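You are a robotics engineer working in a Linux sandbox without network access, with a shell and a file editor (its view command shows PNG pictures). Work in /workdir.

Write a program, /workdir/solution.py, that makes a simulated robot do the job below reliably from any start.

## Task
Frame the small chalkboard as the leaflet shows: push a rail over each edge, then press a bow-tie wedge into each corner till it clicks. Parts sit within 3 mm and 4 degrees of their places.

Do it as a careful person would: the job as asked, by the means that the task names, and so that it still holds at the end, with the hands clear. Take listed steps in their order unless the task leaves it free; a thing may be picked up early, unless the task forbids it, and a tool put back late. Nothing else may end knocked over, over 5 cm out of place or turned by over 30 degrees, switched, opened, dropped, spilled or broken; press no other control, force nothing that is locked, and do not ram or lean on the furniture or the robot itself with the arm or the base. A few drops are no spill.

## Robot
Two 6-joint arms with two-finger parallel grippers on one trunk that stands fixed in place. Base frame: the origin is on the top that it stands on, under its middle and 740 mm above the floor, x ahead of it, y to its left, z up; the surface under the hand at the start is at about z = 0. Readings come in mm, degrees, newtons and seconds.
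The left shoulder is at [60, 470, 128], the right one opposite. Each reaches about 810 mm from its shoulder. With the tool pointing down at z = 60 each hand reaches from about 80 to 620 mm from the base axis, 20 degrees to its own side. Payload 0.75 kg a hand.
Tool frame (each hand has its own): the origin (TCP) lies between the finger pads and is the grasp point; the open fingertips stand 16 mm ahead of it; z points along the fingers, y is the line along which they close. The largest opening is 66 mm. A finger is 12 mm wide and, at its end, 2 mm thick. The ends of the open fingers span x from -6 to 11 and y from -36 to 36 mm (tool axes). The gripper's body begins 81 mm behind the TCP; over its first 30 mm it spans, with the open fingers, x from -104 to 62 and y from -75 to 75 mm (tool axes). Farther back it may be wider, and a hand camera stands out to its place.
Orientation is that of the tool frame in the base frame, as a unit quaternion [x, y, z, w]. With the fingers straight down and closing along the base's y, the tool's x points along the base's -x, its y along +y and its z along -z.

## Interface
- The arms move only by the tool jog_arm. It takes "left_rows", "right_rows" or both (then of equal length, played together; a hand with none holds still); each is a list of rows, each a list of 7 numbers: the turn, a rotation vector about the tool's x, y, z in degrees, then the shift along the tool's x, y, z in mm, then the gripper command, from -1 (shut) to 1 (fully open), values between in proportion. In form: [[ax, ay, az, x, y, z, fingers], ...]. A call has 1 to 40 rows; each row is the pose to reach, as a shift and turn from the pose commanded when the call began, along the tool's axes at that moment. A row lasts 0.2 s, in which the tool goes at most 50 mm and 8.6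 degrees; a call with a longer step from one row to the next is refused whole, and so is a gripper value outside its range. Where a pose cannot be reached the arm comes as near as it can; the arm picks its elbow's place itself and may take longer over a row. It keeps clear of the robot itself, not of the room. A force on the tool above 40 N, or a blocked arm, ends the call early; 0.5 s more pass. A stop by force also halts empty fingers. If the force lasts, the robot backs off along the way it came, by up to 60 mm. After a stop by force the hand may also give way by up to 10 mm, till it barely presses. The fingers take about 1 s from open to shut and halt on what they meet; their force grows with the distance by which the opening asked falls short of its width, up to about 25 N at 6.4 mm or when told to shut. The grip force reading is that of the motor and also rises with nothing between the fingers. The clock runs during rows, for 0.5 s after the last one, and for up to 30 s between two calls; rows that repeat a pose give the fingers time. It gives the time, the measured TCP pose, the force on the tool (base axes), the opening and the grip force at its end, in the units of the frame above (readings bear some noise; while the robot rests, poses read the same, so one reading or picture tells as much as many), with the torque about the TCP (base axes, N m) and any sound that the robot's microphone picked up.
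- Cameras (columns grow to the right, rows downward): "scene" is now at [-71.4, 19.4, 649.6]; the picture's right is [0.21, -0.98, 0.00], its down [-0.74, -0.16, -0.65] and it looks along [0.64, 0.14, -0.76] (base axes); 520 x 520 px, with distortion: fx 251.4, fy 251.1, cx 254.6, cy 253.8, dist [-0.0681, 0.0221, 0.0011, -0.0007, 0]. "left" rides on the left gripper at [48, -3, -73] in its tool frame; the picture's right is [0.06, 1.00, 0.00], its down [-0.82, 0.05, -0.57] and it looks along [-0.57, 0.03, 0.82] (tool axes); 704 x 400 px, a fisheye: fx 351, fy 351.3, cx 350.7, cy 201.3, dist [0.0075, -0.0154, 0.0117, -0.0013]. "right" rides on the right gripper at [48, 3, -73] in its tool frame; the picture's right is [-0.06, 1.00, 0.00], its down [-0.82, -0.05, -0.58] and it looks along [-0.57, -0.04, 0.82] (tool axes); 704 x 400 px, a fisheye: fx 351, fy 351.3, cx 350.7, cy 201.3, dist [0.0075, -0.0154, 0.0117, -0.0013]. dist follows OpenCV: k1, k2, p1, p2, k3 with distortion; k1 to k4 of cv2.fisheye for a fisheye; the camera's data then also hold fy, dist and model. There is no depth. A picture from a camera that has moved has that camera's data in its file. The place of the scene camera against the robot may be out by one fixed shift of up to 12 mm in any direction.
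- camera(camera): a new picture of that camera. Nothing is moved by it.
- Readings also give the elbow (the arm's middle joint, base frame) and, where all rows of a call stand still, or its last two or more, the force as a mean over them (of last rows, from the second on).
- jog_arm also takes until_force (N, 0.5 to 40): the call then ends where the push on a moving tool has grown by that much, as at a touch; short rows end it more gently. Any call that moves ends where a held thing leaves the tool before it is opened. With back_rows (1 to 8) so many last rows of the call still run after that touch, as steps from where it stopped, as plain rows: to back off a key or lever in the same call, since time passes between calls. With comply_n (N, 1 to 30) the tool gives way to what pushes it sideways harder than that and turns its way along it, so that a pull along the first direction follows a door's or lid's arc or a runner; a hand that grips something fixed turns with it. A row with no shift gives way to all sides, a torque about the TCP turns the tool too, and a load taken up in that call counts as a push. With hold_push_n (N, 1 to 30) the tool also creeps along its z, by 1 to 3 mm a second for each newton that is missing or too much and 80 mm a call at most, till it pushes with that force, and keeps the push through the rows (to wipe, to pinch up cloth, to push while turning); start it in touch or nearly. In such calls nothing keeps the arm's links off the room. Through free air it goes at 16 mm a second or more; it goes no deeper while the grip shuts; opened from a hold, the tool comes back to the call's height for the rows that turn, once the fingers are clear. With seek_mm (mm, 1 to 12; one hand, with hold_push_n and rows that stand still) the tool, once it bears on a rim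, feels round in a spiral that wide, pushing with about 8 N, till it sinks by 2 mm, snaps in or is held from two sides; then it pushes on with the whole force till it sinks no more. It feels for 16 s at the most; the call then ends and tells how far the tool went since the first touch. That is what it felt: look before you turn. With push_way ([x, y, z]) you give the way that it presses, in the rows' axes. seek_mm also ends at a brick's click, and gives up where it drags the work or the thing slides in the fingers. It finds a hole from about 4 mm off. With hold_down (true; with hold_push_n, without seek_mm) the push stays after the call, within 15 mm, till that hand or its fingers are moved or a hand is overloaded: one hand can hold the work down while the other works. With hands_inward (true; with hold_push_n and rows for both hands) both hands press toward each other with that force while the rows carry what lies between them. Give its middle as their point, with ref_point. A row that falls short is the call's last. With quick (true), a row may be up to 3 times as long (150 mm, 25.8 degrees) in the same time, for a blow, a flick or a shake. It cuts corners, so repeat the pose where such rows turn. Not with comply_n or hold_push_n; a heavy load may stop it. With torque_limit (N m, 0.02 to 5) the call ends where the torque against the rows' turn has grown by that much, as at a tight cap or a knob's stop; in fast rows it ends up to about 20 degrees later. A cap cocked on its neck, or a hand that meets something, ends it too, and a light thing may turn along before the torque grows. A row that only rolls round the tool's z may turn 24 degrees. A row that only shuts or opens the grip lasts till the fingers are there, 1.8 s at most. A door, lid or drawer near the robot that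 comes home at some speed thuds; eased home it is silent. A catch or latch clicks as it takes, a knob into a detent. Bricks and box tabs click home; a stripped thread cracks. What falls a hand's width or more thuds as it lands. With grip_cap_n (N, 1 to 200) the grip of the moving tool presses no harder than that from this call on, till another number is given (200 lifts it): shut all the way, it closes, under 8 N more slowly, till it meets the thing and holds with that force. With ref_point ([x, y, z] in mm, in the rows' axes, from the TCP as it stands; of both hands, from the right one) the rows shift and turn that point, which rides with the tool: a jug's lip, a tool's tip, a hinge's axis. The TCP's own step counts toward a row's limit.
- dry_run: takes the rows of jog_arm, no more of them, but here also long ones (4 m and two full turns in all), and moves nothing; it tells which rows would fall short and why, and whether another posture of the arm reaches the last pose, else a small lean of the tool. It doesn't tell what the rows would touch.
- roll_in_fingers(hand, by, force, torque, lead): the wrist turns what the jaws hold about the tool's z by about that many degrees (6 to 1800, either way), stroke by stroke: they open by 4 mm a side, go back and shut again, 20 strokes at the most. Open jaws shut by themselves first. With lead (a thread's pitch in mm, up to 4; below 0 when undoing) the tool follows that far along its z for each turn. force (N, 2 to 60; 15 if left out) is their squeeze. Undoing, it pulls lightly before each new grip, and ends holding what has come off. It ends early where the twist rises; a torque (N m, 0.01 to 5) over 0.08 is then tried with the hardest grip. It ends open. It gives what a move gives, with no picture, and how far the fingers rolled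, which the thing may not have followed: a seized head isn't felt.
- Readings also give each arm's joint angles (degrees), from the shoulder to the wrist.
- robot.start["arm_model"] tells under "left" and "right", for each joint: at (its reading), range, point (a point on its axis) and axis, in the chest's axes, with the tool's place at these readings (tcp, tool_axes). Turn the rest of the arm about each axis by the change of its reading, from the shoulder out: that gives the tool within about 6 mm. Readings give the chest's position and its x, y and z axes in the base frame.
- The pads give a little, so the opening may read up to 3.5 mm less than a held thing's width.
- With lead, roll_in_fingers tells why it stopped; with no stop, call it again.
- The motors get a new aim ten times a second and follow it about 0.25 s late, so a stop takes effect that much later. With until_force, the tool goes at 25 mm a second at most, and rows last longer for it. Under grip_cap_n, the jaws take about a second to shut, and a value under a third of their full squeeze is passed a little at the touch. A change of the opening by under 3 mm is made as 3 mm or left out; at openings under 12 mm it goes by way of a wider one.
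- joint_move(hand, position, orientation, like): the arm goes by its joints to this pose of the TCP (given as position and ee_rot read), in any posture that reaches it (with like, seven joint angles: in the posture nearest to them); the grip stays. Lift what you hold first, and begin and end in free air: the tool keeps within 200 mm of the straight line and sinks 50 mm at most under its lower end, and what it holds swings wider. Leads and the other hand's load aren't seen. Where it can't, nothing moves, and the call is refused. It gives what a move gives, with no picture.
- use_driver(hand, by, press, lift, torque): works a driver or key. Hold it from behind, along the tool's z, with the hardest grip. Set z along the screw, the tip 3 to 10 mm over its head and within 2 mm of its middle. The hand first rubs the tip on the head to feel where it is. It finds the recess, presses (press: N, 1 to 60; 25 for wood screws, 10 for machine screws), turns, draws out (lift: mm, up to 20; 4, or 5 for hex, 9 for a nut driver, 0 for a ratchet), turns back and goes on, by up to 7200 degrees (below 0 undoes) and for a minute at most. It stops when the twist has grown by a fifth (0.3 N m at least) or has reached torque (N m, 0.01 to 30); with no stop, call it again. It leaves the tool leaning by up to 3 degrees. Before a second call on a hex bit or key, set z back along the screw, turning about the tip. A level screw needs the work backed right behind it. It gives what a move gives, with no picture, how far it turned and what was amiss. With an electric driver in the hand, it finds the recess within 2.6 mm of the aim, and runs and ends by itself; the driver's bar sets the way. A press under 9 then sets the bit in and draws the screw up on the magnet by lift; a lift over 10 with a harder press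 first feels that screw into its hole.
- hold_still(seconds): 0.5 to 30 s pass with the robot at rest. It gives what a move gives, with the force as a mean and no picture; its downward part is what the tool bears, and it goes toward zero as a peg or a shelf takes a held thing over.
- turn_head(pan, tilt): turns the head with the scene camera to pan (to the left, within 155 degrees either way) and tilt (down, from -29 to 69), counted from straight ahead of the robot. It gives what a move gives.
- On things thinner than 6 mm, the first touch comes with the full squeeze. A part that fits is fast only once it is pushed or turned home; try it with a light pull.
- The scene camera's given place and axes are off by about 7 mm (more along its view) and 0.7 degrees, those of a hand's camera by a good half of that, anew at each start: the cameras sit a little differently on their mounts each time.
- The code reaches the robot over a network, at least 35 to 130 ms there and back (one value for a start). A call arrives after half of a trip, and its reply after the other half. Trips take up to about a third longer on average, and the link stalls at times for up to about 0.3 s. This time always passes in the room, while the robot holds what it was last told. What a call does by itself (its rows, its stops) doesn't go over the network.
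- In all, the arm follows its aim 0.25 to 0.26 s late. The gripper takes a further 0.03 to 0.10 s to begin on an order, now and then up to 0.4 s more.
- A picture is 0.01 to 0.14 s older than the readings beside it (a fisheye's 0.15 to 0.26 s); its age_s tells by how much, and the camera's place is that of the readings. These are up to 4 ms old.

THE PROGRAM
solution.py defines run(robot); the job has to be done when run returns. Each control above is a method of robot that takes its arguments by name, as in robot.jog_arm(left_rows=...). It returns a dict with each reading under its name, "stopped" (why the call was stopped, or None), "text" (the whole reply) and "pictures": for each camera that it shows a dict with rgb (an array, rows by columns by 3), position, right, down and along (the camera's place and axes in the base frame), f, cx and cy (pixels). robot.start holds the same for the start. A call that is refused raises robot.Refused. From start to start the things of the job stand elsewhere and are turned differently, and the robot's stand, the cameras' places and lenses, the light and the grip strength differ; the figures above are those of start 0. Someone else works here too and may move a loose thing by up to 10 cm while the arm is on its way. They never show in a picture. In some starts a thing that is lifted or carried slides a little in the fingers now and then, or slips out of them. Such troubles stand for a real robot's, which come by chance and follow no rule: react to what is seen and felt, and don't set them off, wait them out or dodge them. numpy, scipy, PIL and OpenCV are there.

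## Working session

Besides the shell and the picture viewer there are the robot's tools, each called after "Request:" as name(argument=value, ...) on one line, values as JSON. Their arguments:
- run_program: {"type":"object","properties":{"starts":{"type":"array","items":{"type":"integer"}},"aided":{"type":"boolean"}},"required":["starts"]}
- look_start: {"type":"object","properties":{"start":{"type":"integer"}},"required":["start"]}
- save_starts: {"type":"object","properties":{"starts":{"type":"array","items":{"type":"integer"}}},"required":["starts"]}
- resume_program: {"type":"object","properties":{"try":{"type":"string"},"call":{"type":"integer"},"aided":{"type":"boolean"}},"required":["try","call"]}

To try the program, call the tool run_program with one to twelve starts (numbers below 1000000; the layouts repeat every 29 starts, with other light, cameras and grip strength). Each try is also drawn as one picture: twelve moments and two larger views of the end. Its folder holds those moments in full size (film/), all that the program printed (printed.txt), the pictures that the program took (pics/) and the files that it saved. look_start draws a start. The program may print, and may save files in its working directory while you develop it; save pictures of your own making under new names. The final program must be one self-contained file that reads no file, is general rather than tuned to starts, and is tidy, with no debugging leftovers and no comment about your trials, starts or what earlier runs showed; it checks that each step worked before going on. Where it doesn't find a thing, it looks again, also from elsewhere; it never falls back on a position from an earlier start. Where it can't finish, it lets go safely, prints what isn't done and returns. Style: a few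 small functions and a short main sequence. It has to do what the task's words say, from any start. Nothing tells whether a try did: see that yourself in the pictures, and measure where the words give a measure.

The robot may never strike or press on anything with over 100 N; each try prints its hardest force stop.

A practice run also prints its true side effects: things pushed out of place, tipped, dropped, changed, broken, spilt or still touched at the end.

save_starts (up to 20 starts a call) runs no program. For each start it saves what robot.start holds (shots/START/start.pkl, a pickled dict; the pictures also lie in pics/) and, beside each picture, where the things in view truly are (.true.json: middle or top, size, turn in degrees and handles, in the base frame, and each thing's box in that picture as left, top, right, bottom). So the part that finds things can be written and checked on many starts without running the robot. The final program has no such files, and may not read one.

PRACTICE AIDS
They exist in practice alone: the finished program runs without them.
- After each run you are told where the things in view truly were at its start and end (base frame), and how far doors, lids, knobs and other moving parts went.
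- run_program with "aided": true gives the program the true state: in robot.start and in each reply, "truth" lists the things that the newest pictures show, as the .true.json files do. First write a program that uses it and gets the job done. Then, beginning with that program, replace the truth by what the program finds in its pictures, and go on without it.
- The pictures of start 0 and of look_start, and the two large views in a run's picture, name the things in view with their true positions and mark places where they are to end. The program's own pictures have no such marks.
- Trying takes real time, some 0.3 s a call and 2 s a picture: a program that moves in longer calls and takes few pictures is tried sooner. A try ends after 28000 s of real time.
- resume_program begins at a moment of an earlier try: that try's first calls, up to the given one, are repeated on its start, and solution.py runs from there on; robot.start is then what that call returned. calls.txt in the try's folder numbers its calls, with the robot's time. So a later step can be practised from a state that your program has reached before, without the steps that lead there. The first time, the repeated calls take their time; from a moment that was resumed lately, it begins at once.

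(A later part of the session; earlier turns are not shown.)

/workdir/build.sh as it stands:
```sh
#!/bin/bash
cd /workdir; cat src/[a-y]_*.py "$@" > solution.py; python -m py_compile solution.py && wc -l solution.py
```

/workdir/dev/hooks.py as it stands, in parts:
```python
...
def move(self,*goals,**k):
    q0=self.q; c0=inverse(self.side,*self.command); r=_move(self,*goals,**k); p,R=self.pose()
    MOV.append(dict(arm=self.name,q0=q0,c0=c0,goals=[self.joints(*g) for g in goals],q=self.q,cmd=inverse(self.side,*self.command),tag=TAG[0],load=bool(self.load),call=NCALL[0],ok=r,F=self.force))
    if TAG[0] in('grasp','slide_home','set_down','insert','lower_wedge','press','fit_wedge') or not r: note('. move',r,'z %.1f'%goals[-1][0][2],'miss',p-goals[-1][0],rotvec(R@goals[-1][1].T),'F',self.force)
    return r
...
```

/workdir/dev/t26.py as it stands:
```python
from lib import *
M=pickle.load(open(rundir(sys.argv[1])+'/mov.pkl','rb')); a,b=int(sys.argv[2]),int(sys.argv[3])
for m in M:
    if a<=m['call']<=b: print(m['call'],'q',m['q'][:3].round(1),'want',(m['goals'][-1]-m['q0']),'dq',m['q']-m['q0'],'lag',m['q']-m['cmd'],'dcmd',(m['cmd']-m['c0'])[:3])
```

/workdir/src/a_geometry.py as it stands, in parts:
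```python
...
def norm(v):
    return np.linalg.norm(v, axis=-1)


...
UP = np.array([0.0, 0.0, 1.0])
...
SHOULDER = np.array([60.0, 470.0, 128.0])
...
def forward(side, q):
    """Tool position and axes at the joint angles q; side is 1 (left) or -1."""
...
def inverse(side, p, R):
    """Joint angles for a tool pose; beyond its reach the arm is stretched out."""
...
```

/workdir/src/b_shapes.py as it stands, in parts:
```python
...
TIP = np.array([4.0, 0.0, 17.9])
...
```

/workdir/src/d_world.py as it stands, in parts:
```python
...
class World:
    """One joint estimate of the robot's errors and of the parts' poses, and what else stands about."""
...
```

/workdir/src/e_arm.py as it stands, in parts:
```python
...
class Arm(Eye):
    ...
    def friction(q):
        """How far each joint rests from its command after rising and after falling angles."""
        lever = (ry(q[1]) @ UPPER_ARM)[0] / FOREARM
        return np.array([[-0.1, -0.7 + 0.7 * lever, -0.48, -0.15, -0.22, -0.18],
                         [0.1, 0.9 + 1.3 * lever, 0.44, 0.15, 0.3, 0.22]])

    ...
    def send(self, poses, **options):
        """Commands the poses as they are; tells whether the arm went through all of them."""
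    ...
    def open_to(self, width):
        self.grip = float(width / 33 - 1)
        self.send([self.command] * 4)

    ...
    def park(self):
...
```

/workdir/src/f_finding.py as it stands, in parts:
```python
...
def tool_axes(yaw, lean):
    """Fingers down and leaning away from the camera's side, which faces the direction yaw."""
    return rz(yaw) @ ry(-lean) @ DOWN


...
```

```bash
cd /workdir; cat runs/026_start0/printed.txt
```

```text
arrive t 8.1 lag [-0.15 -0.56  1.22 -0.39] jr [-0.12 -0.62  1.3  -0.39] [456.   41.5  97.2] tq [-0.08  1.11  2.61  2.02]
grip 66 t 9.5 lag [-0.1  -0.19  0.62 -0.42] jr [-0.12 -0.12  0.4  -0.19] [457.   39.6  96.9] tq [0.43 1.34 2.68 1.98]
 J3 +0.3 t 10.6 lag [-0.1  -0.14  0.24 -0.09] jr [-0.12 -0.02  0.1   0.11] [457.1  39.5  96.9] tq [-0.08  0.95  2.06  1.62]
 J3 +0.3 t 11.6 lag [-0.09 -0.1  -0.15  0.25] jr [-0.12 -0.02 -0.3   0.41] [457.1  39.3  96.9] tq [-0.28  1.31  1.93  1.3 ]
 J3 +0.3 t 12.7 lag [-0.02 -0.07 -0.46  0.28] jr [-0.02 -0.02 -0.6   0.41] [457.2  38.1  96.8] tq [-0.22 -1.23 -1.02 -0.34]
 J3 +0.3 t 13.7 lag [-0.02 -0.12 -0.07  0.1 ] jr [-0.02 -0.02 -0.3   0.31] [456.8  38.8  93.6] tq [ 0.44 -1.56 -1.4  -0.55]
 J3 +0.3 t 14.8 lag [-0.02 -0.11 -0.26  0.13] jr [-0.02 -0.02 -0.5   0.41] [457.   38.3  93.1] tq [-0.67 -0.97 -0.56 -0.01]
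 J3 +0.3 t 15.8 lag [-0.01  0.   -0.7   0.45] jr [-0.02 -0.02 -0.7   0.51] [457.2  38.   92.7] tq [ 0.32 -1.09 -0.9  -0.27]
 J3 +0.3 t 16.8 lag [-0.01  0.02 -0.51  0.35] jr [-0.02  0.08 -0.6   0.41] [456.8  38.2  89.9] tq [ 0.07 -1.48 -1.38 -0.55]
 J3 -0.3 t 17.9 lag [ 0.03  0.04 -0.15  0.02] jr [-0.02  0.08 -0.2   0.11] [456.7  38.3  89.4] tq [-0.18 -1.13 -1.21 -0.62]
 J3 -0.3 t 18.9 lag [ 0.   -0.    0.25 -0.23] jr [-0.02  0.08  0.1  -0.09] [456.4  38.7  89.2] tq [-0.46  0.91  1.9   1.36]
 J3 -0.3 t 20.0 lag [-0.01  0.11  0.28 -0.02] jr [-0.02  0.08  0.3  -0.09] [455.8  39.3  89.3] tq [0.15 0.82 2.07 1.61]
 J3 -0.3 t 21.0 lag [ 0.    0.04  0.69 -0.36] jr [-0.02  0.08  0.6  -0.29] [455.6  39.4  89.4] tq [-0.06  1.7   2.48  1.57]
 J3 -0.3 t 22.1 lag [ 0.02  0.17  0.3  -0.1 ] jr [-0.02  0.18  0.3  -0.09] [455.8  38.9  91.8] tq [-0.49  0.73  1.77  1.34]
 J3 -0.3 t 23.1 lag [ 0.03  0.22  0.24 -0.09] jr [-0.02  0.18  0.4  -0.19] [455.9  38.7  93.2] tq [-0.19  2.18  3.3   2.19]
 J3 -0.3 t 24.2 lag [ 0.01  0.09  0.51 -0.23] jr [-0.02  0.18  0.4  -0.09] [455.8  39.1  94.6] tq [-0.51  1.6   2.74  1.92]
 J3 +1.2 t 25.2 lag [ 0.08  0.13 -0.37  0.15] jr [-0.02  0.18 -0.5   0.21] [456.6  37.6  92.8] tq [-0.17 -1.66 -1.51 -0.6 ]
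 J3 -1.2 t 26.2 lag [ 0.04  0.19  0.82 -0.48] jr [-0.02  0.18  0.8  -0.49] [455.5  39.2  91.9] tq [-0.29  0.71  1.84  1.44]
 J3 +1.2 t 27.3 lag [ 0.05  0.13 -0.27  0.15] jr [-0.02  0.18 -0.4   0.21] [456.5  38.   92.2] tq [-0.14 -1.35 -1.37 -0.63]
 J3 +0.0 t 28.3 lag [ 0.05  0.09 -0.13  0.05] jr [-0.02  0.18 -0.3   0.21] [456.4  38.1  91.8] tq [ 0.02 -0.86 -1.06 -0.56]
 J3 +0.0 t 29.4 lag [ 0.03  0.14 -0.12 -0.01] jr [-0.02  0.18 -0.3   0.21] [456.6  38.1  91.3] tq [ 0.15 -1.06 -0.99 -0.39]
 J2 +0.3 t 30.4 lag [-0.   -0.07 -0.13  0.06] jr [-0.02 -0.02 -0.2   0.11] [457.2  37.6  90.6] tq [-1.24 -1.09 -1.15 -0.54]
 J2 +0.3 t 31.5 lag [ 0.04 -0.24 -0.12  0.01] jr [-0.02 -0.22 -0.2   0.11] [457.9  36.8  89.4] tq [ 0.02 -1.01 -0.83 -0.23]
 J2 +0.3 t 32.5 lag [-0.   -0.12  0.02  0.22] jr [-0.02 -0.02 -0.2   0.31] [457.6  37.2  84.4] tq [ 0.13 -0.19  0.8   0.99]
 J2 +0.3 t 33.5 lag [ 0.01 -0.29  0.1   0.05] jr [-0.02 -0.12 -0.2   0.31] [458.3  36.2  82.8] tq [-0.23 -0.56  0.23  0.6 ]
 J2 -0.4 t 34.6 lag [ 0.02  0.3  -0.24  0.2 ] jr [-0.02  0.28 -0.2   0.11] [457.9  36.9  82.5] tq [0.16 1.23 2.26 1.59]
 J2 -0.4 t 35.6 lag [-0.    0.57  0.01 -0.21] jr [-0.02  0.68 -0.2   0.01] [457.4  37.5  82.4] tq [-0.22 -0.41 -0.44 -0.3 ]
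 J2 -0.4 t 36.7 lag [ 0.05  1.06 -0.14 -0.14] jr [-0.02  1.08 -0.2  -0.09] [456.4  38.1  82.1] tq [-0.05  0.25 -0.19 -0.4 ]
 J2 -0.4 t 37.7 lag [ 0.03  1.38  0.02 -0.51] jr [-0.02  1.48 -0.1  -0.29] [456.   38.6  82. ] tq [-0.49 -0.52 -1.91 -1.75]
 J2 -0.4 t 38.8 lag [-0.03  1.87 -0.13 -0.4 ] jr [-0.02  1.88 -0.1  -0.39] [455.3  39.7  81.6] tq [ 0.21 -0.25 -2.11 -2.1 ]
 J2 -0.4 t 39.8 lag [-0.01  2.22 -0.07 -0.13] jr [-0.02  2.18 -0.1  -0.09] [453.7  41.6  81.5] tq [-0.18  0.93  0.21 -0.36]
 J2 -0.4 t 40.9 lag [-0.03  2.46  0.1  -0.29] jr [-0.02  2.58 -0.1  -0.09] [452.9  42.7  82. ] tq [-0.03  0.36 -1.17 -1.46]
 J2 -0.4 t 41.9 lag [-0.01  2.38 -0.09 -0.38] jr [-0.02  2.38 -0.1  -0.39] [452.9  42.7  87.8] tq [-0.36 -0.6  -2.89 -2.75]
 J2 +0.4 t 42.9 lag [-0.01  1.94 -0.04  0.02] jr [-0.02  1.98 -0.    0.01] [452.8  42.8  88. ] tq [-0.11  0.   -1.66 -1.68]
 J2 +0.4 t 44.0 lag [-0.02  1.46  0.09  0.11] jr [-0.02  1.48 -0.    0.31] [453.3  42.4  88.2] tq [-0.29 -0.1  -0.77 -0.65]
 J2 +0.4 t 45.0 lag [-0.08  1.05  0.08  0.22] jr [-0.02  1.08 -0.    0.41] [454.1  41.7  88.5] tq [0.13 0.53 0.75 0.57]
 J2 +0.4 t 46.1 lag [-0.01  0.62  0.11  0.16] jr [-0.02  0.68 -0.1   0.41] [454.9  40.4  88.9] tq [0.74 0.51 0.64 0.47]
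 J2 +0.4 t 47.1 lag [-0.03  0.16  0.23 -0.02] jr [-0.02  0.28 -0.1   0.21] [456.   39.3  89.1] tq [ 0.28 -0.74 -0.41  0.08]
grip 0 t 50.2 lag [-0.02  0.38 -0.4   0.39] jr [-0.02  0.38 -0.4   0.51] [456.6  38.5  96.5] tq [0.13 1.48 2.7  1.97]
 J3 +0.3 t 51.2 lag [-0.02  0.43 -0.77  0.71] jr [-0.02  0.48 -0.8   0.81] [456.7  38.4  96.4] tq [-0.27  1.53  2.84  2.1 ]
 J3 +0.3 t 52.3 lag [-0.03  0.42 -1.05  0.85] jr [-0.02  0.48 -1.1   0.91] [457.   38.   96.5] tq [-0.2  -1.3  -1.08 -0.34]
 J3 +0.3 t 53.3 lag [-0.03  0.47 -1.37  1.12] jr [-0.02  0.48 -1.4   1.11] [457.1  37.9  96.1] tq [-0.25 -0.23  0.09  0.3 ]
 J3 +0.3 t 54.4 lag [-0.    0.46 -1.57  1.11] jr [-0.02  0.48 -1.6   1.21] [457.6  37.4  95.8] tq [-0.13 -1.69 -1.08 -0.14]
 J3 +0.3 t 55.4 lag [-0.02  0.5  -1.33  0.94] jr [-0.02  0.48 -1.3   1.01] [457.4  37.7  92.5] tq [-0.05 -1.59 -1.39 -0.52]
 J3 +0.3 t 56.5 lag [ 0.01  0.55 -1.2   0.93] jr [-0.02  0.48 -1.1   0.81] [457.   38.   89.8] tq [ 0.23 -1.52 -1.4  -0.58]
 J3 +0.3 t 57.5 lag [ 0.02  0.36 -0.49  0.4 ] jr [-0.02  0.48 -0.8   0.71] [456.4  38.5  86.3] tq [-0.2  -1.23 -1.4  -0.7 ]
 J3 -0.3 t 58.6 lag [-0.    0.47 -0.37  0.27] jr [-0.02  0.58 -0.5   0.41] [456.4  38.5  86.1] tq [0.36 1.05 1.75 1.16]
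 J3 -0.3 t 59.6 lag [-0.03  0.54 -0.24  0.43] jr [-0.02  0.58 -0.3   0.41] [455.8  39.3  86.1] tq [0.55 0.86 1.59 1.16]
 J3 -0.3 t 60.7 lag [-0.03  0.47  0.13  0.13] jr [-0.02  0.58 -0.1   0.31] [455.7  39.5  86.4] tq [0.08 1.16 2.12 1.51]
 J3 -0.3 t 61.7 lag [-0.03  0.51  0.07  0.15] jr [-0.02  0.58 -0.1   0.31] [455.8  39.3  87.9] tq [-0.18  2.12  3.08  1.97]
 J3 -0.3 t 62.7 lag [-0.01  0.56  0.24  0.08] jr [-0.02  0.58  0.2   0.11] [455.6  39.6  88. ] tq [0.14 1.02 1.74 1.17]
 J3 -0.3 t 63.8 lag [-0.02  0.59  0.28  0.11] jr [-0.02  0.58  0.2   0.21] [455.4  39.7  89. ] tq [0.11 1.32 2.29 1.61]
 J3 -0.3 t 64.8 lag [-0.02  0.62  0.28  0.18] jr [-0.02  0.58  0.3   0.21] [455.1  39.7  90.2] tq [-0.45  1.78  2.53  1.59]
 J3 +1.2 t 65.9 lag [ 0.03  0.66 -0.96  0.83] jr [-0.02  0.58 -0.9   0.81] [456.5  38.2  90.4] tq [-0.29 -1.08 -0.99 -0.4 ]
 J3 -1.2 t 66.9 lag [ 0.01  0.56  0.42 -0.09] jr [-0.02  0.58  0.3   0.01] [455.5  39.4  90.3] tq [0.44 1.45 1.8  1.01]
 J3 +1.2 t 68.0 lag [ 0.    0.52 -0.59  0.45] jr [-0.02  0.58 -0.8   0.61] [456.6  38.2  89.9] tq [ 0.28 -1.69 -1.91 -1.  ]
 J3 +0.0 t 69.0 lag [ 0.01  0.48 -0.46  0.35] jr [-0.02  0.68 -0.8   0.61] [456.5  38.3  89.6] tq [-0.3  -0.82 -0.88 -0.42]
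 J3 +0.0 t 70.1 lag [ 0.03  0.63 -0.72  0.63] jr [-0.02  0.68 -0.7   0.61] [456.4  38.3  89.5] tq [-0.04 -1.07 -0.87 -0.28]
 J2 +0.3 t 71.1 lag [ 0.05  0.39 -0.81  0.69] jr [-0.02  0.38 -0.7   0.61] [457.   37.4  89.5] tq [ 0.41 -1.62 -1.57 -0.68]
 J2 +0.3 t 72.2 lag [ 0.03  0.06 -0.69  0.75] jr [-0.02  0.08 -0.7   0.71] [457.3  37.1  89.2] tq [ 0.37 -0.48 -0.17  0.16]
 J2 +0.3 t 73.2 lag [ 0.04  0.13 -0.72  0.86] jr [-0.02  0.08 -0.7   0.81] [457.7  36.8  85.7] tq [ 0.03 -0.27  0.3   0.54]
 J2 +0.3 t 74.2 lag [ 0.    0.05 -0.67  0.63] jr [-0.02  0.08 -0.6   0.71] [458.9  35.9  83.5] tq [ 0.17 -2.09 -1.62 -0.49]
 J2 -0.4 t 75.3 lag [-0.02  0.46 -0.65  0.31] jr [-0.02  0.48 -0.6   0.41] [458.7  36.2  83.2] tq [-0.38  0.08  0.84  0.74]
 J2 -0.4 t 76.3 lag [ 0.01  0.94 -0.69  0.38] jr [-0.02  0.88 -0.6   0.41] [457.5  37.2  82.4] tq [ 0.92  0.08  0.01 -0.08]
 J2 -0.4 t 77.4 lag [ 0.    1.17 -0.37  0.09] jr [-0.02  1.28 -0.6   0.31] [456.6  38.3  82.2] tq [ 0.14 -0.04 -0.31 -0.35]
 J2 -0.4 t 78.4 lag [ 0.    1.58 -0.44  0.26] jr [-0.02  1.68 -0.6   0.51] [455.5  39.6  82.2] tq [0.01 0.94 0.85 0.31]
 J2 -0.4 t 79.5 lag [-0.07  1.94 -0.42  0.19] jr [-0.02  2.08 -0.6   0.41] [454.8  40.6  82.3] tq [-0.18 -0.03 -0.85 -0.93]
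 J2 -0.4 t 80.5 lag [-0.02  2.34 -0.51  0.44] jr [-0.02  2.48 -0.7   0.61] [453.5  42.   82.5] tq [-0.2   1.27  0.9   0.19]
 J2 -0.4 t 81.6 lag [-0.02  2.7  -0.53  0.36] jr [-0.02  2.78 -0.7   0.51] [452.8  42.7  82.9] tq [-0.05  0.7  -0.7  -1.18]
 J2 -0.4 t 82.6 lag [-0.03  2.73 -0.71  0.4 ] jr [-0.02  2.78 -0.7   0.31] [452.6  43.3  87.4] tq [ 0.28 -0.04 -1.57 -1.68]
 J2 +0.4 t 83.7 lag [-0.04  2.19 -0.5   0.59] jr [-0.02  2.28 -0.7   0.81] [452.6  43.2  87.8] tq [-0.05  0.44 -0.42 -0.64]
 J2 +0.4 t 84.7 lag [-0.01  1.82 -0.57  0.66] jr [-0.02  1.88 -0.7   0.81] [453.4  42.1  88. ] tq [ 0.28 -0.48 -1.48 -1.21]
 J2 +0.4 t 85.8 lag [-0.03  1.4  -0.55  0.66] jr [-0.02  1.48 -0.7   0.81] [454.3  41.1  88.3] tq [ 0.09 -0.25 -0.88 -0.7 ]
 J2 +0.4 t 86.8 lag [-0.    0.97 -0.48  0.65] jr [-0.02  1.08 -0.7   0.81] [455.   40.2  88.4] tq [ 0.53 -0.35 -0.85 -0.62]
 J2 +0.4 t 87.8 lag [-0.05  0.58 -0.51  0.66] jr [-0.02  0.68 -0.7   0.81] [456.2  39.3  88.7] tq [ 0.25 -0.15  0.54  0.68]
cpu 0.57963837 calls 78 pics 0
```

```bash
cd /workdir; cat > dev/e12.py <<'EOF'
def main(robot):
    world=World(robot); arm=world.left; world.right.park()
    for xy,yaw,lean in [((275,38),45,0),((455,38),-45,20)]:
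        R=tool_axes(yaw,lean); p=np.array([*xy,80.])-R@TIP
        arm.send([(p+30*UP,R)]); arm.send([(p,R)]); arm.send([(p,R)]*5)
        q=inverse(1,*arm.command); print(xy,q)
        for j,d,n in [(0,.05,10),(3,.1,10),(4,.1,12),(1,.2,16),(2,.15,12)]:
            v=(forward(1,q+.01*np.eye(6)[j])[0]-forward(1,q)[0])/.01; L=norm(v); v/=L
            for sgn in (1,-1):
                out=[];side=[]
                for k in range(n):
                    p0=arm.reading[0]; q=q+sgn*d*np.eye(6)[j]; arm.send([forward(1,q)]); dp=arm.reading[0]-p0
                    out.append(dp@v); side.append(norm(dp-v*(dp@v)))
                print('J%d step %.2f mm'%(j+1,sgn*d*L),np.round(out,1),'side',np.round(side,1).max())
EOF
./build.sh dev/hooks.py dev/e12.py
```

```text
1272 solution.py
```

Request:
run_program(starts=[0])

```text
start 0: the program ran to its end; ended at 220 s after 247 calls; force stops 0; side effects: none; picture: runs/027_start0/film.png
truly, at the start (base frame, mm): grooved frame rail middle [298.0, 423.0, 11.0], turned 96.0 degrees; grooved frame rail middle [296.0, -28.0, 11.0], turned 172.0 degrees; grooved frame rail middle [292.0, -134.0, 11.0], turned 3.0 degrees; grooved frame rail middle [245.0, 272.0, 11.0], turned -3.0 degrees; bow-tie wedge middle [491.0, 461.0, 7.0], turned 8.0 degrees; bow-tie wedge middle [444.0, 324.0, 7.0], turned 124.0 degrees; bow-tie wedge middle [229.0, -227.0, 7.0], turned -60.0 degrees; bow-tie wedge middle [399.0, -242.0, 7.0], turned -50.0 degrees; small lettered chalkboard middle [360.0, 125.0, 8.0], turned -90.0 degrees; frame leaflet middle [605.0, 202.0, 133.0], turned -93.0 degrees; pumpkin rib middle [300.0, -349.0, 67.0], turned 90.0 degrees; pumpkin rib middle [365.0, -349.0, 67.0], turned 90.0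 degrees; pumpkin rib middle [430.0, -349.0, 67.0], turned 90.0 degrees; lantern roof middle [285.0, 672.0, 34.0], turned -88.0 degrees
truly, at the end (base frame, mm): grooved frame rail middle [298.0, 423.0, 11.0], turned 96.0 degrees; grooved frame rail middle [296.0, -28.0, 11.0], turned 172.0 degrees; grooved frame rail middle [292.0, -134.0, 11.0], turned 3.0 degrees; grooved frame rail middle [245.0, 272.0, 11.0], turned -3.0 degrees; bow-tie wedge middle [491.0, 461.0, 7.0], turned 8.0 degrees; bow-tie wedge middle [444.0, 324.0, 7.0], turned 124.0 degrees; bow-tie wedge middle [229.0, -227.0, 7.0], turned -60.0 degrees; bow-tie wedge middle [399.0, -242.0, 7.0], turned -50.0 degrees; small lettered chalkboard middle [360.0, 125.0, 8.0], turned -90.0 degrees; pumpkin rib middle [300.0, -349.0, 67.0], turned 90.0 degrees; frame leaflet middle [605.0, 202.0, 133.0], turned -93.0 degrees; pumpkin rib middle [365.0, -349.0, 67.0], turned 90.0 degrees; pumpkin rib middle [430.0, -349.0, 67.0], turned 90.0 degrees; slotted oak stand middle [365.0, -535.0, 64.0], turned -90.0 degrees; pumpkin leaflet middle [619.0, -535.0, 133.0], turned -90.0 degrees
(275, 38) [ 63.09  27.09  76.47  -0.    76.44 108.09]
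J1 step 0.42 mm [ 0.   0.5  0.1  0.6  0.   0.8  0.8  0.  -0.1  0. ] side 0.6
J1 step -0.42 mm [ 0.   0.   0.   0.   0.  -0.7  0.  -0.  -0.1 -0.7] side 0.6
J4 step 0.34 mm [-0.1 -0.1  0.   0.4  0.2  0.7 -0.  -0.1  0.1 -0. ] side 0.2
J4 step -0.34 mm [-0.   0.   0.2 -0.  -0.4 -0.1 -0.  -0.6 -0.  -0.5] side 0.2
J5 step 0.35 mm [-0.   0.1  0.9 -0.   0.   0.1  1.7  0.  -0.   0.1  0.1  1.7] side 0.6
J5 step -0.35 mm [-0.1 -0.1 -1.5 -0.   0.  -0.1 -0.7 -0.3 -0.  -0.1  0.  -1.1] side 0.6
J2 step 1.68 mm [-0.2  0.2  0.1  0.3  3.4  1.3  1.4  1.1  0.3  3.6  1.1  4.6  0.3  0.5  3.1  0.7] side 1.2
J2 step -1.68 mm [ 0.1 -0.8 -0.1  0.1  0.1  0.  -0.1 -0.1 -0.1 -0.1 -0.2 -0.3 -0.9 -0.2 -0.2 -4.7] side 1.2
J3 step 1.04 mm [-0.1 -0.   1.3 -0.1  2.1  1.5  0.4 -0.1  0.5  0.6  2.5  0.2] side 0.5
J3 step -1.04 mm [ 0.2 -0.2 -0.3 -0.2 -2.8 -1.8 -0.2 -0.4 -1.1 -0.4 -2.9 -0.4] side 1.1
(455, 38) [47.91 34.71 65.82 -1.16 59.5   3.32]
J1 step 0.51 mm [-0.2  0.   0.3  0.6  0.   0.9  0.6  1.2  0.   0.6] side 0.5
J1 step -0.51 mm [ 0.1  0.   0.   0.  -0.6 -0.1 -0.1 -1.1 -0.2 -1.4] side 0.3
J4 step 0.30 mm [ 0.6  0.1 -0.1  0.1  0.7 -0.1  0.  -0.1  0.3  0.1] side 0.7
J4 step -0.30 mm [ 0.3  0.   0.   0.  -0.3 -1.4  0.   0.  -0.1 -0.6] side 1.6
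J5 step 0.35 mm [ 0.1  0.2  0.1  2.3  0.1 -0.2  0.1  0.   1.2 -0.1 -0.1  1.2] side 0.7
J5 step -0.35 mm [-0.1 -0.1 -1.2 -0.8 -0.  -0.1 -0.1 -0.2 -1.  -0.   0.  -1. ] side 1.9
J2 step 2.04 mm [0.1 0.1 1.6 0.7 1.3 2.1 0.5 1.5 4.5 0.5 2.1 1.9 2.1 1.7 3.4 4.3] side 1.2
J2 step -2.04 mm [-1.3 -0.5 -0.1  0.2  0.6 -0.8  0.   0.  -0.1 -0.2 -0.2 -0.2 -0.5 -0.5 -3.8 -0.4] side 1.9
J3 step 1.14 mm [-1.3 -0.   0.7 -0.   2.4  0.6  1.3 -0.3 -0.1  2.1  0.1  0.5] side 1.5
J3 step -1.14 mm [-0.1 -0.2 -0.4 -1.  -0.5 -1.3 -0.8 -1.5 -1.9 -1.6 -1.4 -0.4] side 0.6
cpu 0.7723788 calls 247 pics 0
```

```bash
cd /workdir; cat runs/027_start0/printed.txt
```

```text
(275, 38) [ 63.09  27.09  76.47  -0.    76.44 108.09]
J1 step 0.42 mm [ 0.   0.5  0.1  0.6  0.   0.8  0.8  0.  -0.1  0. ] side 0.6
J1 step -0.42 mm [ 0.   0.   0.   0.   0.  -0.7  0.  -0.  -0.1 -0.7] side 0.6
J4 step 0.34 mm [-0.1 -0.1  0.   0.4  0.2  0.7 -0.  -0.1  0.1 -0. ] side 0.2
J4 step -0.34 mm [-0.   0.   0.2 -0.  -0.4 -0.1 -0.  -0.6 -0.  -0.5] side 0.2
J5 step 0.35 mm [-0.   0.1  0.9 -0.   0.   0.1  1.7  0.  -0.   0.1  0.1  1.7] side 0.6
J5 step -0.35 mm [-0.1 -0.1 -1.5 -0.   0.  -0.1 -0.7 -0.3 -0.  -0.1  0.  -1.1] side 0.6
J2 step 1.68 mm [-0.2  0.2  0.1  0.3  3.4  1.3  1.4  1.1  0.3  3.6  1.1  4.6  0.3  0.5  3.1  0.7] side 1.2
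J2 step -1.68 mm [ 0.1 -0.8 -0.1  0.1  0.1  0.  -0.1 -0.1 -0.1 -0.1 -0.2 -0.3 -0.9 -0.2 -0.2 -4.7] side 1.2
J3 step 1.04 mm [-0.1 -0.   1.3 -0.1  2.1  1.5  0.4 -0.1  0.5  0.6  2.5  0.2] side 0.5
J3 step -1.04 mm [ 0.2 -0.2 -0.3 -0.2 -2.8 -1.8 -0.2 -0.4 -1.1 -0.4 -2.9 -0.4] side 1.1
(455, 38) [47.91 34.71 65.82 -1.16 59.5   3.32]
J1 step 0.51 mm [-0.2  0.   0.3  0.6  0.   0.9  0.6  1.2  0.   0.6] side 0.5
J1 step -0.51 mm [ 0.1  0.   0.   0.  -0.6 -0.1 -0.1 -1.1 -0.2 -1.4] side 0.3
J4 step 0.30 mm [ 0.6  0.1 -0.1  0.1  0.7 -0.1  0.  -0.1  0.3  0.1] side 0.7
J4 step -0.30 mm [ 0.3  0.   0.   0.  -0.3 -1.4  0.   0.  -0.1 -0.6] side 1.6
J5 step 0.35 mm [ 0.1  0.2  0.1  2.3  0.1 -0.2  0.1  0.   1.2 -0.1 -0.1  1.2] side 0.7
J5 step -0.35 mm [-0.1 -0.1 -1.2 -0.8 -0.  -0.1 -0.1 -0.2 -1.  -0.   0.  -1. ] side 1.9
J2 step 2.04 mm [0.1 0.1 1.6 0.7 1.3 2.1 0.5 1.5 4.5 0.5 2.1 1.9 2.1 1.7 3.4 4.3] side 1.2
J2 step -2.04 mm [-1.3 -0.5 -0.1  0.2  0.6 -0.8  0.   0.  -0.1 -0.2 -0.2 -0.2 -0.5 -0.5 -3.8 -0.4] side 1.9
J3 step 1.14 mm [-1.3 -0.   0.7 -0.   2.4  0.6  1.3 -0.3 -0.1  2.1  0.1  0.5] side 1.5
J3 step -1.14 mm [-0.1 -0.2 -0.4 -1.  -0.5 -1.3 -0.8 -1.5 -1.9 -1.6 -1.4 -0.4] side 0.6
cpu 0.7723788 calls 247 pics 0
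```

```bash
cd /workdir/dev; python t26.py 23 536 548; python t26.py 23 452 456;  python t26.py 23 554 560
```

```text
536 q [49.7 58.4 25.3] want [  0.01  14.19 -20.85   0.21  14.17   0.03] dq [  0.14  13.28 -20.53   0.23  13.89   0.3 ] lag [-0.   -0.48  0.6  -0.13 -0.36  0.05] dcmd [  0.    15.62 -21.02]
537 q [49.4 58.7 26.5] want [-0.13  0.63  1.   -0.03 -0.75 -0.27] dq [-0.29  0.3   1.26  0.28 -1.08 -0.53] lag [ 0.02 -0.19 -0.35  0.15  0.13  0.09] dcmd [-0.31  0.01  2.21]
538 q [49.5 58.7 27.3] want [ 0.16  0.17  0.63 -0.31 -0.4   0.26] dq [ 0.18  0.08  0.73 -0.25 -0.54  0.1 ] lag [-0.08 -0.06 -0.43  0.18  0.23 -0.24] dcmd [ 0.28 -0.05  0.81]
539 q [49.5 58.6 27.9] want [-0.02  0.02  0.32 -0.06 -0.21  0.16] dq [-0.02 -0.09  0.61 -0.05 -0.34  0.48] lag [-0.1  -0.15 -0.33  0.16  0.23 -0.02] dcmd [ 0.   -0.    0.52]
540 q [49.6 58.3 30.2] want [ 0.   -0.21  2.92 -0.01 -2.75 -0.32] dq [ 0.08 -0.38  2.34 -0.25 -1.96 -0.25] lag [-0.02 -0.53 -1.05 -0.09  1.09  0.26] dcmd [-0.   -0.    3.06]
541 q [49.5 57.6 31.6] want [-0.08  0.16  1.17  0.24 -1.37 -0.07] dq [-0.1  -0.7   1.39  0.3  -1.12 -0.17] lag [ 0.08 -0.86 -0.27 -0.09  0.56  0.11] dcmd [-0.2  -0.38  0.6 ]
542 q [49.5 57.4 32. ] want [ 0.02  0.86  0.35 -0.06 -0.83  0.1 ] dq [-0.02 -0.19  0.39  0.1  -0.51  0.  ] lag [ 0.06 -1.08 -0.44  0.01  0.62 -0.28] dcmd [0.   0.03 0.57]
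543 q [49.5 57.2 32.3] want [ 0.04  1.07  0.5  -0.16 -0.87  0.1 ] dq [ 0.01 -0.19  0.35 -0.01 -0.41  0.28] lag [ 0.06 -1.29 -0.59  0.29  0.77  0.03] dcmd [0.   0.02 0.5 ]
544 q [49.5 56.4 33.8] want [ 0.04  1.29  0.66 -0.15 -1.01 -0.18] dq [ 0.05 -0.77  1.48 -0.17 -1.27  0.02] lag [ 0.12 -2.1   0.38  0.11  0.04  0.39] dcmd [0.   0.03 0.51]
545 q [49.5 57.1 32.5] want [-0.02  2.11 -0.34  0.01 -0.27 -0.2 ] dq [-0.    0.69 -1.37 -0.06  0.31 -0.44] lag [ 0.12 -1.45 -0.64  0.06  0.83 -0.02] dcmd [ 0.    0.04 -0.35]
546 q [49.5 58.9 14.4] want [ -0.02   5.84 -21.23   0.07  17.26   0.24] dq [ -0.05   1.79 -18.01  -0.02  15.77   0.51] lag [ 0.07 -1.38  3.16  0.04 -1.2  -0.03] dcmd [ -0.     1.72 -21.81]
548 q [  0.  -30.5 106.6] want [-50.04 -89.65  92.18   0.09  -0.22  -5.79] dq [-49.49 -89.43  92.22   0.18   0.13  -5.53] lag [ 0.38  0.57  0.46 -0.1  -0.05  0.35] dcmd [-49.79 -91.32  94.86]
452 q [65.1 30.1 80.9] want [-0.06  0.09  0.13 -0.16 -0.22  0.25] dq [-0.14  0.05  0.23 -0.   -0.27  0.09] lag [ 0.06 -0.25 -0.43  0.23  0.27 -0.26] dcmd [-0.07  0.08  0.18]
453 q [65.3 30.4 81.6] want [ 0.08  0.93  0.84 -0.16 -1.77  0.16] dq [ 0.16  0.36  0.71 -0.4  -1.29  0.39] lag [-0.01 -0.79 -0.61 -0.11  0.78  0.07] dcmd [0.24 0.9  0.88]
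454 q [65.3 30.4 81.7] want [-0.09  0.8   0.34  0.24 -0.93 -0.23] dq [-0.01  0.02  0.01  0.   -0.26 -0.  ] lag [ 0.16 -1.   -0.81 -0.39  0.97  0.45] dcmd [-0.19  0.23  0.22]
455 q [65.3 30.5 81.8] want [-0.07  1.02  0.54  0.24 -1.12 -0.23] dq [-0.02  0.01  0.14  0.12 -0.38 -0.05] lag [ 0.14 -1.22 -0.89 -0.24  1.04  0.37] dcmd [-0.01  0.23  0.21]
456 q [65.1 28.2 76.1] want [-0.05 -3.02 -5.26  0.12  8.95 -0.18] dq [-0.18 -2.29 -5.67  0.29  9.31 -0.61] lag [-0.03  2.09  0.23 -0.05 -0.04  0.01] dcmd [ 0.   -5.61 -6.79]
554 q [49.3 57.  32.5] want [-0.   -0.02  2.03 -0.09 -2.17 -0.31] dq [ 0.01 -0.73  2.4  -0.06 -2.5  -0.64] lag [-0.08  1.32 -0.11  0.18 -0.03 -0.16] dcmd [ 0.   -0.    2.51]
555 q [49.3 57.3 31.9] want [-0.01  0.71  0.2  -0.03 -0.24  0.34] dq [-0.    0.31 -0.56 -0.01  0.1   0.21] lag [-0.09 -0.44 -1.22  0.17  0.6  -0.3 ] dcmd [-0.    2.07  0.54]
556 q [49.3 56.4 33.9] want [-0.01  0.42  1.3  -0.02 -0.89  0.12] dq [ 0.05 -0.96  1.93 -0.13 -1.53  0.03] lag [-0.04 -1.41  0.16  0.04 -0.34 -0.23] dcmd [0.   0.02 0.56]
557 q [49.3 56.7 33.2] want [-0.06  1.41 -0.13  0.11  0.1   0.1 ] dq [-0.01  0.32 -0.67 -0.    0.36  0.08] lag [-0.05 -1.13 -0.14 -0.24  0.07 -0.16] dcmd [ 0.    0.03 -0.38]
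558 q [49.3 56.1 34.4] want [-0.05  1.14  1.03  0.11 -0.79  0.02] dq [-0.03 -0.57  1.16  0.21 -1.01  0.02] lag [-0.08 -1.74 -0.36 -0.01  0.08 -0.14] dcmd [-0.    0.05  1.38]
559 q [49.3 55.5 35.5] want [-0.01  1.76  0.34 -0.1  -0.3  -0.  ] dq [ 0.07 -0.61  1.17 -0.2  -1.03 -0.09] lag [-0.01 -2.41  0.35  0.02 -0.47 -0.23] dcmd [0.   0.06 0.46]
560 q [49.1 60.1 16.6] want [ -0.09   7.38 -24.29   0.11  19.19   0.09] dq [ -0.21   4.53 -18.97   0.29  16.3    0.54] lag [ 0.03 -0.18  5.26 -0.05 -2.62  0.06] dcmd [ -0.25   2.3  -23.88]
```

```bash
cd /workdir; cat > dev/e12.py <<'EOF'
def main(robot):
    world=World(robot); arm=world.left; world.right.park(); rng=np.random.default_rng(0); arm.open_to(0)
    for xy,yaw,lean in [((275,38),45,0),((455,38),-45,20),((455,218),45,0)]:
        R=tool_axes(yaw,lean); p=np.array([*xy,80.])-R@TIP
        arm.move((p+40*UP,R)); arm.move((p,R),step=8)
        q0=inverse(1,*arm.command); print(xy,q0)
        rad=(p-SHOULDER)*[1,1,0]; rad/=norm(rad); B=np.array([rad,np.cross(UP,rad),UP])
        for back,n in [(1.5,1),(1.5,3),(2,8),(3,2)]:
            out=[]
            for k in range(7):
                q=q0+np.r_[0,0,0,rng.uniform(-.3,.3,2),0]; d=np.array([0,0,0,1,1,1.])*back
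                arm.send([forward(1,q-d)]*3+[forward(1,q-d*(1-(i+1)/n)) for i in range(n)]+[forward(1,q)])
                out.append(B@(arm.reading[0]-forward(1,q)[0]))
            out=np.array(out); print(' back',back,'rows',n,'rad',out[:,0].round(1),'tan',out[:,1].round(1),'z',out[:,2].round(1))
        for k in range(3):
            q=inverse(1,*arm.command); qa=arm.q; out=[]
            for i in range(4):
                arm.send([forward(1,q+np.eye(6)[1]*(i+f)*.6) for f in (.25,.5,.75,1,1)])
                pts=[forward(1,qa+np.eye(6)[1]*a)[0] for a in np.arange(-1,4,.01)]; j=np.argmin([abs(v[2]-arm.reading[0][2]) for v in pts])
                out.append((B@(arm.reading[0]-pts[j]))[:2].tolist()+[arm.reading[0][2]-pts[100][2]])
            print('  J2 line',*np.round(out,1))
            arm.move((p+30*UP,R)); arm.move((p,R),step=8); q=inverse(1,*arm.command)
            arm.send([forward(1,q-d)]*3+[forward(1,q-d/2)]+[forward(1,q)]*2)
EOF
./build.sh dev/hooks.py dev/e12.py
```

```text
1281 solution.py
```

Request:
run_program(starts=[0])

```text
start 0: the program ran to its end; ended at 311 s after 155 calls; force stops 0; side effects: none; picture: runs/028_start0/film.png
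truly, at the start (base frame, mm): grooved frame rail middle [298.0, 423.0, 11.0], turned 96.0 degrees; grooved frame rail middle [296.0, -28.0, 11.0], turned 172.0 degrees; grooved frame rail middle [292.0, -134.0, 11.0], turned 3.0 degrees; grooved frame rail middle [245.0, 272.0, 11.0], turned -3.0 degrees; bow-tie wedge middle [491.0, 461.0, 7.0], turned 8.0 degrees; bow-tie wedge middle [444.0, 324.0, 7.0], turned 124.0 degrees; bow-tie wedge middle [229.0, -227.0, 7.0], turned -60.0 degrees; bow-tie wedge middle [399.0, -242.0, 7.0], turned -50.0 degrees; small lettered chalkboard middle [360.0, 125.0, 8.0], turned -90.0 degrees; frame leaflet middle [605.0, 202.0, 133.0], turned -93.0 degrees; pumpkin rib middle [300.0, -349.0, 67.0], turned 90.0 degrees; pumpkin rib middle [365.0, -349.0, 67.0], turned 90.0 degrees; pumpkin rib middle [430.0, -349.0, 67.0], turned 90.0 degrees; lantern roof middle [285.0, 672.0, 34.0], turned -88.0 degrees
truly, at the end (base frame, mm): grooved frame rail middle [298.0, 423.0, 11.0], turned 96.0 degrees; grooved frame rail middle [296.0, -28.0, 11.0], turned 172.0 degrees; grooved frame rail middle [292.0, -134.0, 11.0], turned 3.0 degrees; grooved frame rail middle [245.0, 272.0, 11.0], turned -3.0 degrees; bow-tie wedge middle [491.0, 461.0, 7.0], turned 8.0 degrees; bow-tie wedge middle [444.0, 324.0, 7.0], turned 124.0 degrees; bow-tie wedge middle [229.0, -227.0, 7.0], turned -60.0 degrees; bow-tie wedge middle [399.0, -242.0, 7.0], turned -50.0 degrees; frame leaflet middle [605.0, 202.0, 133.0], turned -93.0 degrees; small lettered chalkboard middle [360.0, 125.0, 8.0], turned -90.0 degrees; pumpkin rib middle [300.0, -349.0, 67.0], turned 90.0 degrees; pumpkin rib middle [365.0, -349.0, 67.0], turned 90.0 degrees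; pumpkin rib middle [430.0, -349.0, 67.0], turned 90.0 degrees; slotted oak stand middle [365.0, -535.0, 64.0], turned -90.0 degrees; pumpkin leaflet middle [619.0, -535.0, 133.0], turned -90.0 degrees
(275, 38) [ 63.02  27.24  77.09   0.1   76.04 107.81]
 back 1.5 rows 1 rad [ 1.6  1.7  1.5  1.8  0.6  0.4 -1.3] tan [0.1 0.4 0.4 0.8 0.7 0.5 0.9] z [ 2.6  2.2  1.2  0.6  0.2 -0.4 -0.6]
 back 1.5 rows 3 rad [1.  1.6 0.7 0.  1.2 0.3 0.4] tan [0.  0.5 0.8 1.2 0.7 1.  1.1] z [-0.8 -1.  -1.2 -1.4 -1.5 -1.8 -2. ]
 back 2 rows 8 rad [-0.3  0.4  1.3  0.7  0.3 -0.5 -0.6] tan [1.  0.9 1.2 0.8 0.7 1.9 1.4] z [-2.1 -2.  -2.4 -2.4 -4.1 -3.9 -3.6]
 back 3 rows 2 rad [-0.5 -0.2  0.3  0.9  0.3  0.4 -0.8] tan [0.5 1.2 0.7 1.2 1.6 1.7 1.9] z [-3.3 -3.2 -3.  -3.3 -3.5 -3.5 -3.4]
  J2 line [ 0.5 -0.5 -0.2] [ 1.2 -1.3 -5.2] [ 0.7 -1.3 -8.4] [  0.8  -1.4 -14.6]
  J2 line [-2.2 -0.8 -5.6] [-2.4 -0.8 -8.5] [ -2.3  -1.  -15.4] [ -2.3  -1.1 -19.4]
  J2 line [-1.3 -0.3 -3.3] [-1.3 -0.2 -8.4] [ -1.7  -0.4 -15.1] [ -1.6  -0.2 -18.8]
(455, 38) [47.83 34.79 66.35 -1.23 59.31  3.11]
 back 1.5 rows 1 rad [-0.2  1.3  0.5  0.9 -1.7 -0.8  0.1] tan [-0.2  0.5  0.  -0.2  0.   0.1 -0.1] z [ 2.4  1.1  0.1 -1.7 -2.8 -2.2 -1.8]
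 back 1.5 rows 3 rad [-0.5 -0.5  1.   1.2 -0.1  1.  -0.1] tan [-0.5 -0.  -0.5  0.9  0.7  1.2  0.8] z [-1.7 -1.8 -0.2 -0.8 -1.3 -1.6 -2.6]
 back 2 rows 8 rad [ 0.6  0.3 -0.1  1.5  0.4  0.1 -0.4] tan [ 0.3  0.8  1.2  0.  -0.1  0.7  0.2] z [-2.5 -3.5 -3.5 -2.9 -3.6 -3.8 -3.9]
 back 3 rows 2 rad [ 0.4  0.1 -0.2  1.4  0.1  0.1 -0.7] tan [-0.1  0.8  0.9  0.5 -0.2  1.   0.6] z [-3.9 -4.2 -4.4 -3.6 -4.1 -4.8 -4.3]
  J2 line [ 0.2 -0.8 -0.9] [ 0.3 -1.2 -5.2] [  0.2  -1.  -13.5] [  1.3  -0.6 -15.9]
  J2 line [-1.3 -1.1 -0. ] [-0.8 -1.   0.5] [-1.1 -1.   0.2] [-1.4 -0.6 -0.5]
  J2 line [-1.7 -1.4 -7.6] [ -0.4  -1.7 -11.6] [ -0.6  -1.6 -18.7] [ -0.5  -1.6 -24.6]
(455, 218) [31.92 24.88 80.72 -0.09 74.68 77.14]
 back 1.5 rows 1 rad [2.4 2.3 0.8 1.7 2.2 2.9 3.4] tan [0.4 0.1 0.4 1.4 0.8 1.4 0.6] z [3.7 1.8 1.5 0.8 0.9 0.7 0.7]
 back 1.5 rows 3 rad [3.4 2.7 3.3 3.3 2.8 2.9 2.1] tan [1.4 1.  0.6 1.9 1.3 0.7 1.8] z [ 0.4  0.1 -0.1 -0.3 -0.6 -0.9 -1.2]
 back 2 rows 8 rad [2.1 1.8 2.1 1.4 1.3 1.4 1. ] tan [1.1 0.2 1.7 1.  2.3 0.9 1. ] z [-1.5 -1.6 -1.6 -2.5 -2.5 -2.2 -2.1]
 back 3 rows 2 rad [2.9 2.8 1.6 1.7 3.5 3.1 2.5] tan [0.6 1.4 0.7 0.8 2.1 1.6 1.7] z [-2.1 -2.  -2.5 -2.7 -2.6 -2.8 -2.9]
  J2 line [-1.2 -0.7 -0.3] [-1.3 -1.  -2.2] [-1.2 -0.9 -8.4] [ -1.5  -1.  -12.7]
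  J2 line [-0.7  0.1 -2.5] [-1.1 -0.2 -9.3] [ -0.9  -0.6 -13.8] [ -1.2  -0.9 -20.8]
  J2 line [ 0.2  0.4 -4.3] [ 0.   0.5 -9.8] [  0.2   0.4 -13.9] [ -0.    0.3 -18.6]
cpu 1.79444996 calls 155 pics 0
```

```bash
cd /workdir; cat > dev/e12.py <<'EOF'
def main(robot):
    world=World(robot); arm=world.left; world.right.park(); rng=np.random.default_rng(0); arm.open_to(0)
    E=np.eye(6)
    def go(qs): arm.send([forward(1,q) for q in qs])
    for xy,yaw,lean in [((275,38),45,0),((455,38),-45,20),((455,218),45,0),((275,218),-45,0)]:
      for rep in range(3):
        R=tool_axes(yaw,lean); p=np.array([*xy,80.])-R@TIP+rng.uniform(-3,3,3)
        arm.move((p+50*UP,R)); arm.move((p+9*UP,R),step=10)
        c=inverse(1,*arm.command); mid=arm.friction(arm.q).mean(0); lag=arm.q-c
        c=c+np.clip(lag-mid,-abs(arm.friction(arm.q)[0]-mid),abs(arm.friction(arm.q)[0]-mid)); go([c]*3)
        def solve():
            J=np.array([np.r_[(forward(1,arm.q+.01*E[j])[0]-forward(1,arm.q)[0])/.01] for j in (1,3,4)]).T
            d=np.linalg.solve(J,p-arm.reading[0]); return d,J
        d,J=solve(); out=['z%.0f'%(arm.reading[0][2]-p[2])]
        first=np.array([1,1.])
        for k in range(8):
            d,J=solve(); mm=d[1:]*norm(J.T)[1:]; out.append(mm.round(1))
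            act=abs(mm)>.3
            if not act.any(): break
            m=np.r_[0,0,0,act,0]; c=c+m*np.r_[0,0,0,d[1:]*np.where(first,1,.6),0]; first=first*~act
            half=np.array([0,0,0,.2,.27,0])*m
            go([c-1.3*m]*3+[c-.5*m]+[c+half]*4+[c]*2)
        print(xy,*out)
        out=[]; c=c+E[1]*(mid[1]-arm.friction(arm.q)[0,1])
        for i in range(5):
            go([c+E[1]*.3*f for f in (.5,1,1)]); c=c+E[1]*.3
            d,J=solve(); out.append(np.r_[d[1:]*norm(J.T)[1:],arm.reading[0][2]-p[2],arm.force[2]].round(1))
        print('     down',*out)
EOF
./build.sh dev/hooks.py dev/e12.py
```

```text
1286 solution.py
```

Request:
run_program(starts=[0])

```text
start 0: the program ran to its end; ended at 249 s after 137 calls; force stops 0; side effects: none; picture: runs/029_start0/film.png
truly, at the start (base frame, mm): grooved frame rail middle [298.0, 423.0, 11.0], turned 96.0 degrees; grooved frame rail middle [296.0, -28.0, 11.0], turned 172.0 degrees; grooved frame rail middle [292.0, -134.0, 11.0], turned 3.0 degrees; grooved frame rail middle [245.0, 272.0, 11.0], turned -3.0 degrees; bow-tie wedge middle [491.0, 461.0, 7.0], turned 8.0 degrees; bow-tie wedge middle [444.0, 324.0, 7.0], turned 124.0 degrees; bow-tie wedge middle [229.0, -227.0, 7.0], turned -60.0 degrees; bow-tie wedge middle [399.0, -242.0, 7.0], turned -50.0 degrees; small lettered chalkboard middle [360.0, 125.0, 8.0], turned -90.0 degrees; frame leaflet middle [605.0, 202.0, 133.0], turned -93.0 degrees; pumpkin rib middle [300.0, -349.0, 67.0], turned 90.0 degrees; pumpkin rib middle [365.0, -349.0, 67.0], turned 90.0 degrees; pumpkin rib middle [430.0, -349.0, 67.0], turned 90.0 degrees; lantern roof middle [285.0, 672.0, 34.0], turned -88.0 degrees
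truly, at the end (base frame, mm): grooved frame rail middle [298.0, 423.0, 11.0], turned 96.0 degrees; grooved frame rail middle [296.0, -28.0, 11.0], turned 172.0 degrees; grooved frame rail middle [292.0, -134.0, 11.0], turned 3.0 degrees; grooved frame rail middle [245.0, 272.0, 11.0], turned -3.0 degrees; bow-tie wedge middle [491.0, 461.0, 7.0], turned 8.0 degrees; bow-tie wedge middle [444.0, 324.0, 7.0], turned 124.0 degrees; bow-tie wedge middle [229.0, -227.0, 7.0], turned -60.0 degrees; bow-tie wedge middle [399.0, -242.0, 7.0], turned -50.0 degrees; small lettered chalkboard middle [360.0, 125.0, 8.0], turned -90.0 degrees; pumpkin rib middle [300.0, -349.0, 67.0], turned 90.0 degrees; pumpkin rib middle [365.0, -349.0, 67.0], turned 90.0 degrees; pumpkin rib middle [430.0, -349.0, 67.0], turned 90.0 degrees; slotted oak stand middle [365.0, -535.0, 64.0], turned -90.0 degrees; frame leaflet middle [605.0, 202.0, 133.0], turned -93.0 degrees; pumpkin leaflet middle [619.0, -535.0, 133.0], turned -90.0 degrees
(275, 38) z8 [-0.2 -1.6] [-0.2  0.5] [-0.2 -0.5] [ 0.3 -1.1] [-0.1 -0. ]
     down [-0.2 -0.1  7.   3.1] [-0.2 -0.1  2.8  0. ] [-0.1 -0.1  0.4  1.1] [-0.1  0.1 -1.4  2.1] [-0.3 -0.2 -5.6 -2. ]
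(275, 38) z9 [-0.7 -1.6] [-0.   0.1]
     down [ 0.  -0.1  5.2 -0.4] [ 0.1 -0.   3.9  1.2] [ 0.2 -0.5 -0.9 -1.2] [ 0.2 -0.3 -1.4  0.5] [ 0.3  0.3 -4.4  0.2]
(275, 38) z11 [-0.   0.1]
     down [ 0.1  0.4 10.6  0.9] [-0.   0.3  6.1  0.3] [-0.2  0.3  4.3 -0.6] [-0.3  0.   3.   2.9] [-0.2  0.1 -0.7  0.8]
(455, 38) z9 [-0.1 -1.6] [ 0.4 -0.8] [0.4 1.1] [0.  0.5] [-0.  -0.6] [-0.3  1. ] [ 0. -1.] [-0.6 -0.1]
     down [-0.7  0.6  6.8  1.3] [-0.7 -0.8  1.  -0.8] [-0.7 -0.3 -0.5  0.5] [-0.3  0.1 -1.8  1.4] [-0.5  0.1 -5.   1.5]
(455, 38) z10 [ 0.7 -0.5] [-1.1 -0.9] [-0.4  0.2] [-0.2  0.1]
     down [-0.6  0.6  8.3  1.9] [-0.5 -0.7  1.3 -0.8] [-0.7  0.   0.6  2.1] [-1.  -0.2 -4.1  0.1] [-1.   0.1 -7.2  0.5]
(455, 38) z18 [-0.9  1.6] [-0.6  0.1] [ 0. -1.] [ 0.7 -1.1] [ 0.1 -0.7] [0.2 0.7] [-0.1 -0.3]
     down [ 0.6  0.1 14.6 -1.4] [-0.  -0.5 12.7 -1.7] [-0.1 -0.3 12.3  1.9] [-0.4  0.3  9.3  0.9] [-0.5 -1.4  3.6 -1.3]
(455, 218) z12 [-0.3  1.3] [-0.2  0.7] [-0.3 -0.6] [-0.1  0.1]
     down [-0.3 -1.1  8.2 -0.8] [-0.3 -0.6  8.1  1.5] [-0.1 -1.4  2.8 -0.9] [-0.4 -0.3  2.5  1.9] [-0.4 -0.4 -1.3  0.3]
(455, 218) z11 [-0.2  0.4] [-1.   1.1] [ 0.  -0.3]
     down [ 0.2 -0.2  7.7  0.2] [ 0.2 -0.2  7.5  1.5] [-0.   0.1  3.7  0.5] [0.2 0.3 2.4 1.4] [ 0.  -0.2 -0.2  1.5]
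(455, 218) z10 [0.1 0.2]
     down [-0.   0.2  8.4  0.4] [0.1 0.2 7.2 2. ] [-0.2  0.   3.7 -0.5] [-0.1  0.2  1.8  1.4] [-0.   0.2 -2.5  0.1]
(275, 218) z9 [-0.1 -2.2] [0.5 0.5] [-0.7 -0.7] [0.  0.9] [0.4 0.5] [ 0.  -0.3] [0.5 0.9] [0.6 0.3]
     down [0.2 0.3 8.3 1.6] [-0.2  0.2  5.   1.6] [-0.2  0.3  2.8 -0.3] [-0.3  0.1  0.9 -0.1] [-0.3  0.2  0.5  1.2]
(275, 218) z9 [0.6 0.3] [0.7 0.2] [0.2 0.1]
     down [-0.   0.3  7.3  0.6] [-0.   0.7  6.8  1.8] [0.1 0.5 4.4 0.9] [0.  0.5 3.5 1.8] [-0.   0.4  1.7  2.6]
(275, 218) z10 [0.4 1.2] [0.3 0.7] [0.1 0.1]
     down [ 0.3 -0.2  8.8  0.4] [0.3 0.  7.9 0.7] [ 0.1 -0.2  5.4  1.9] [-0.1 -0.4  4.   1.2] [ 0.2 -0.3  1.9  0.4]
cpu 0.78616392 calls 137 pics 0
```

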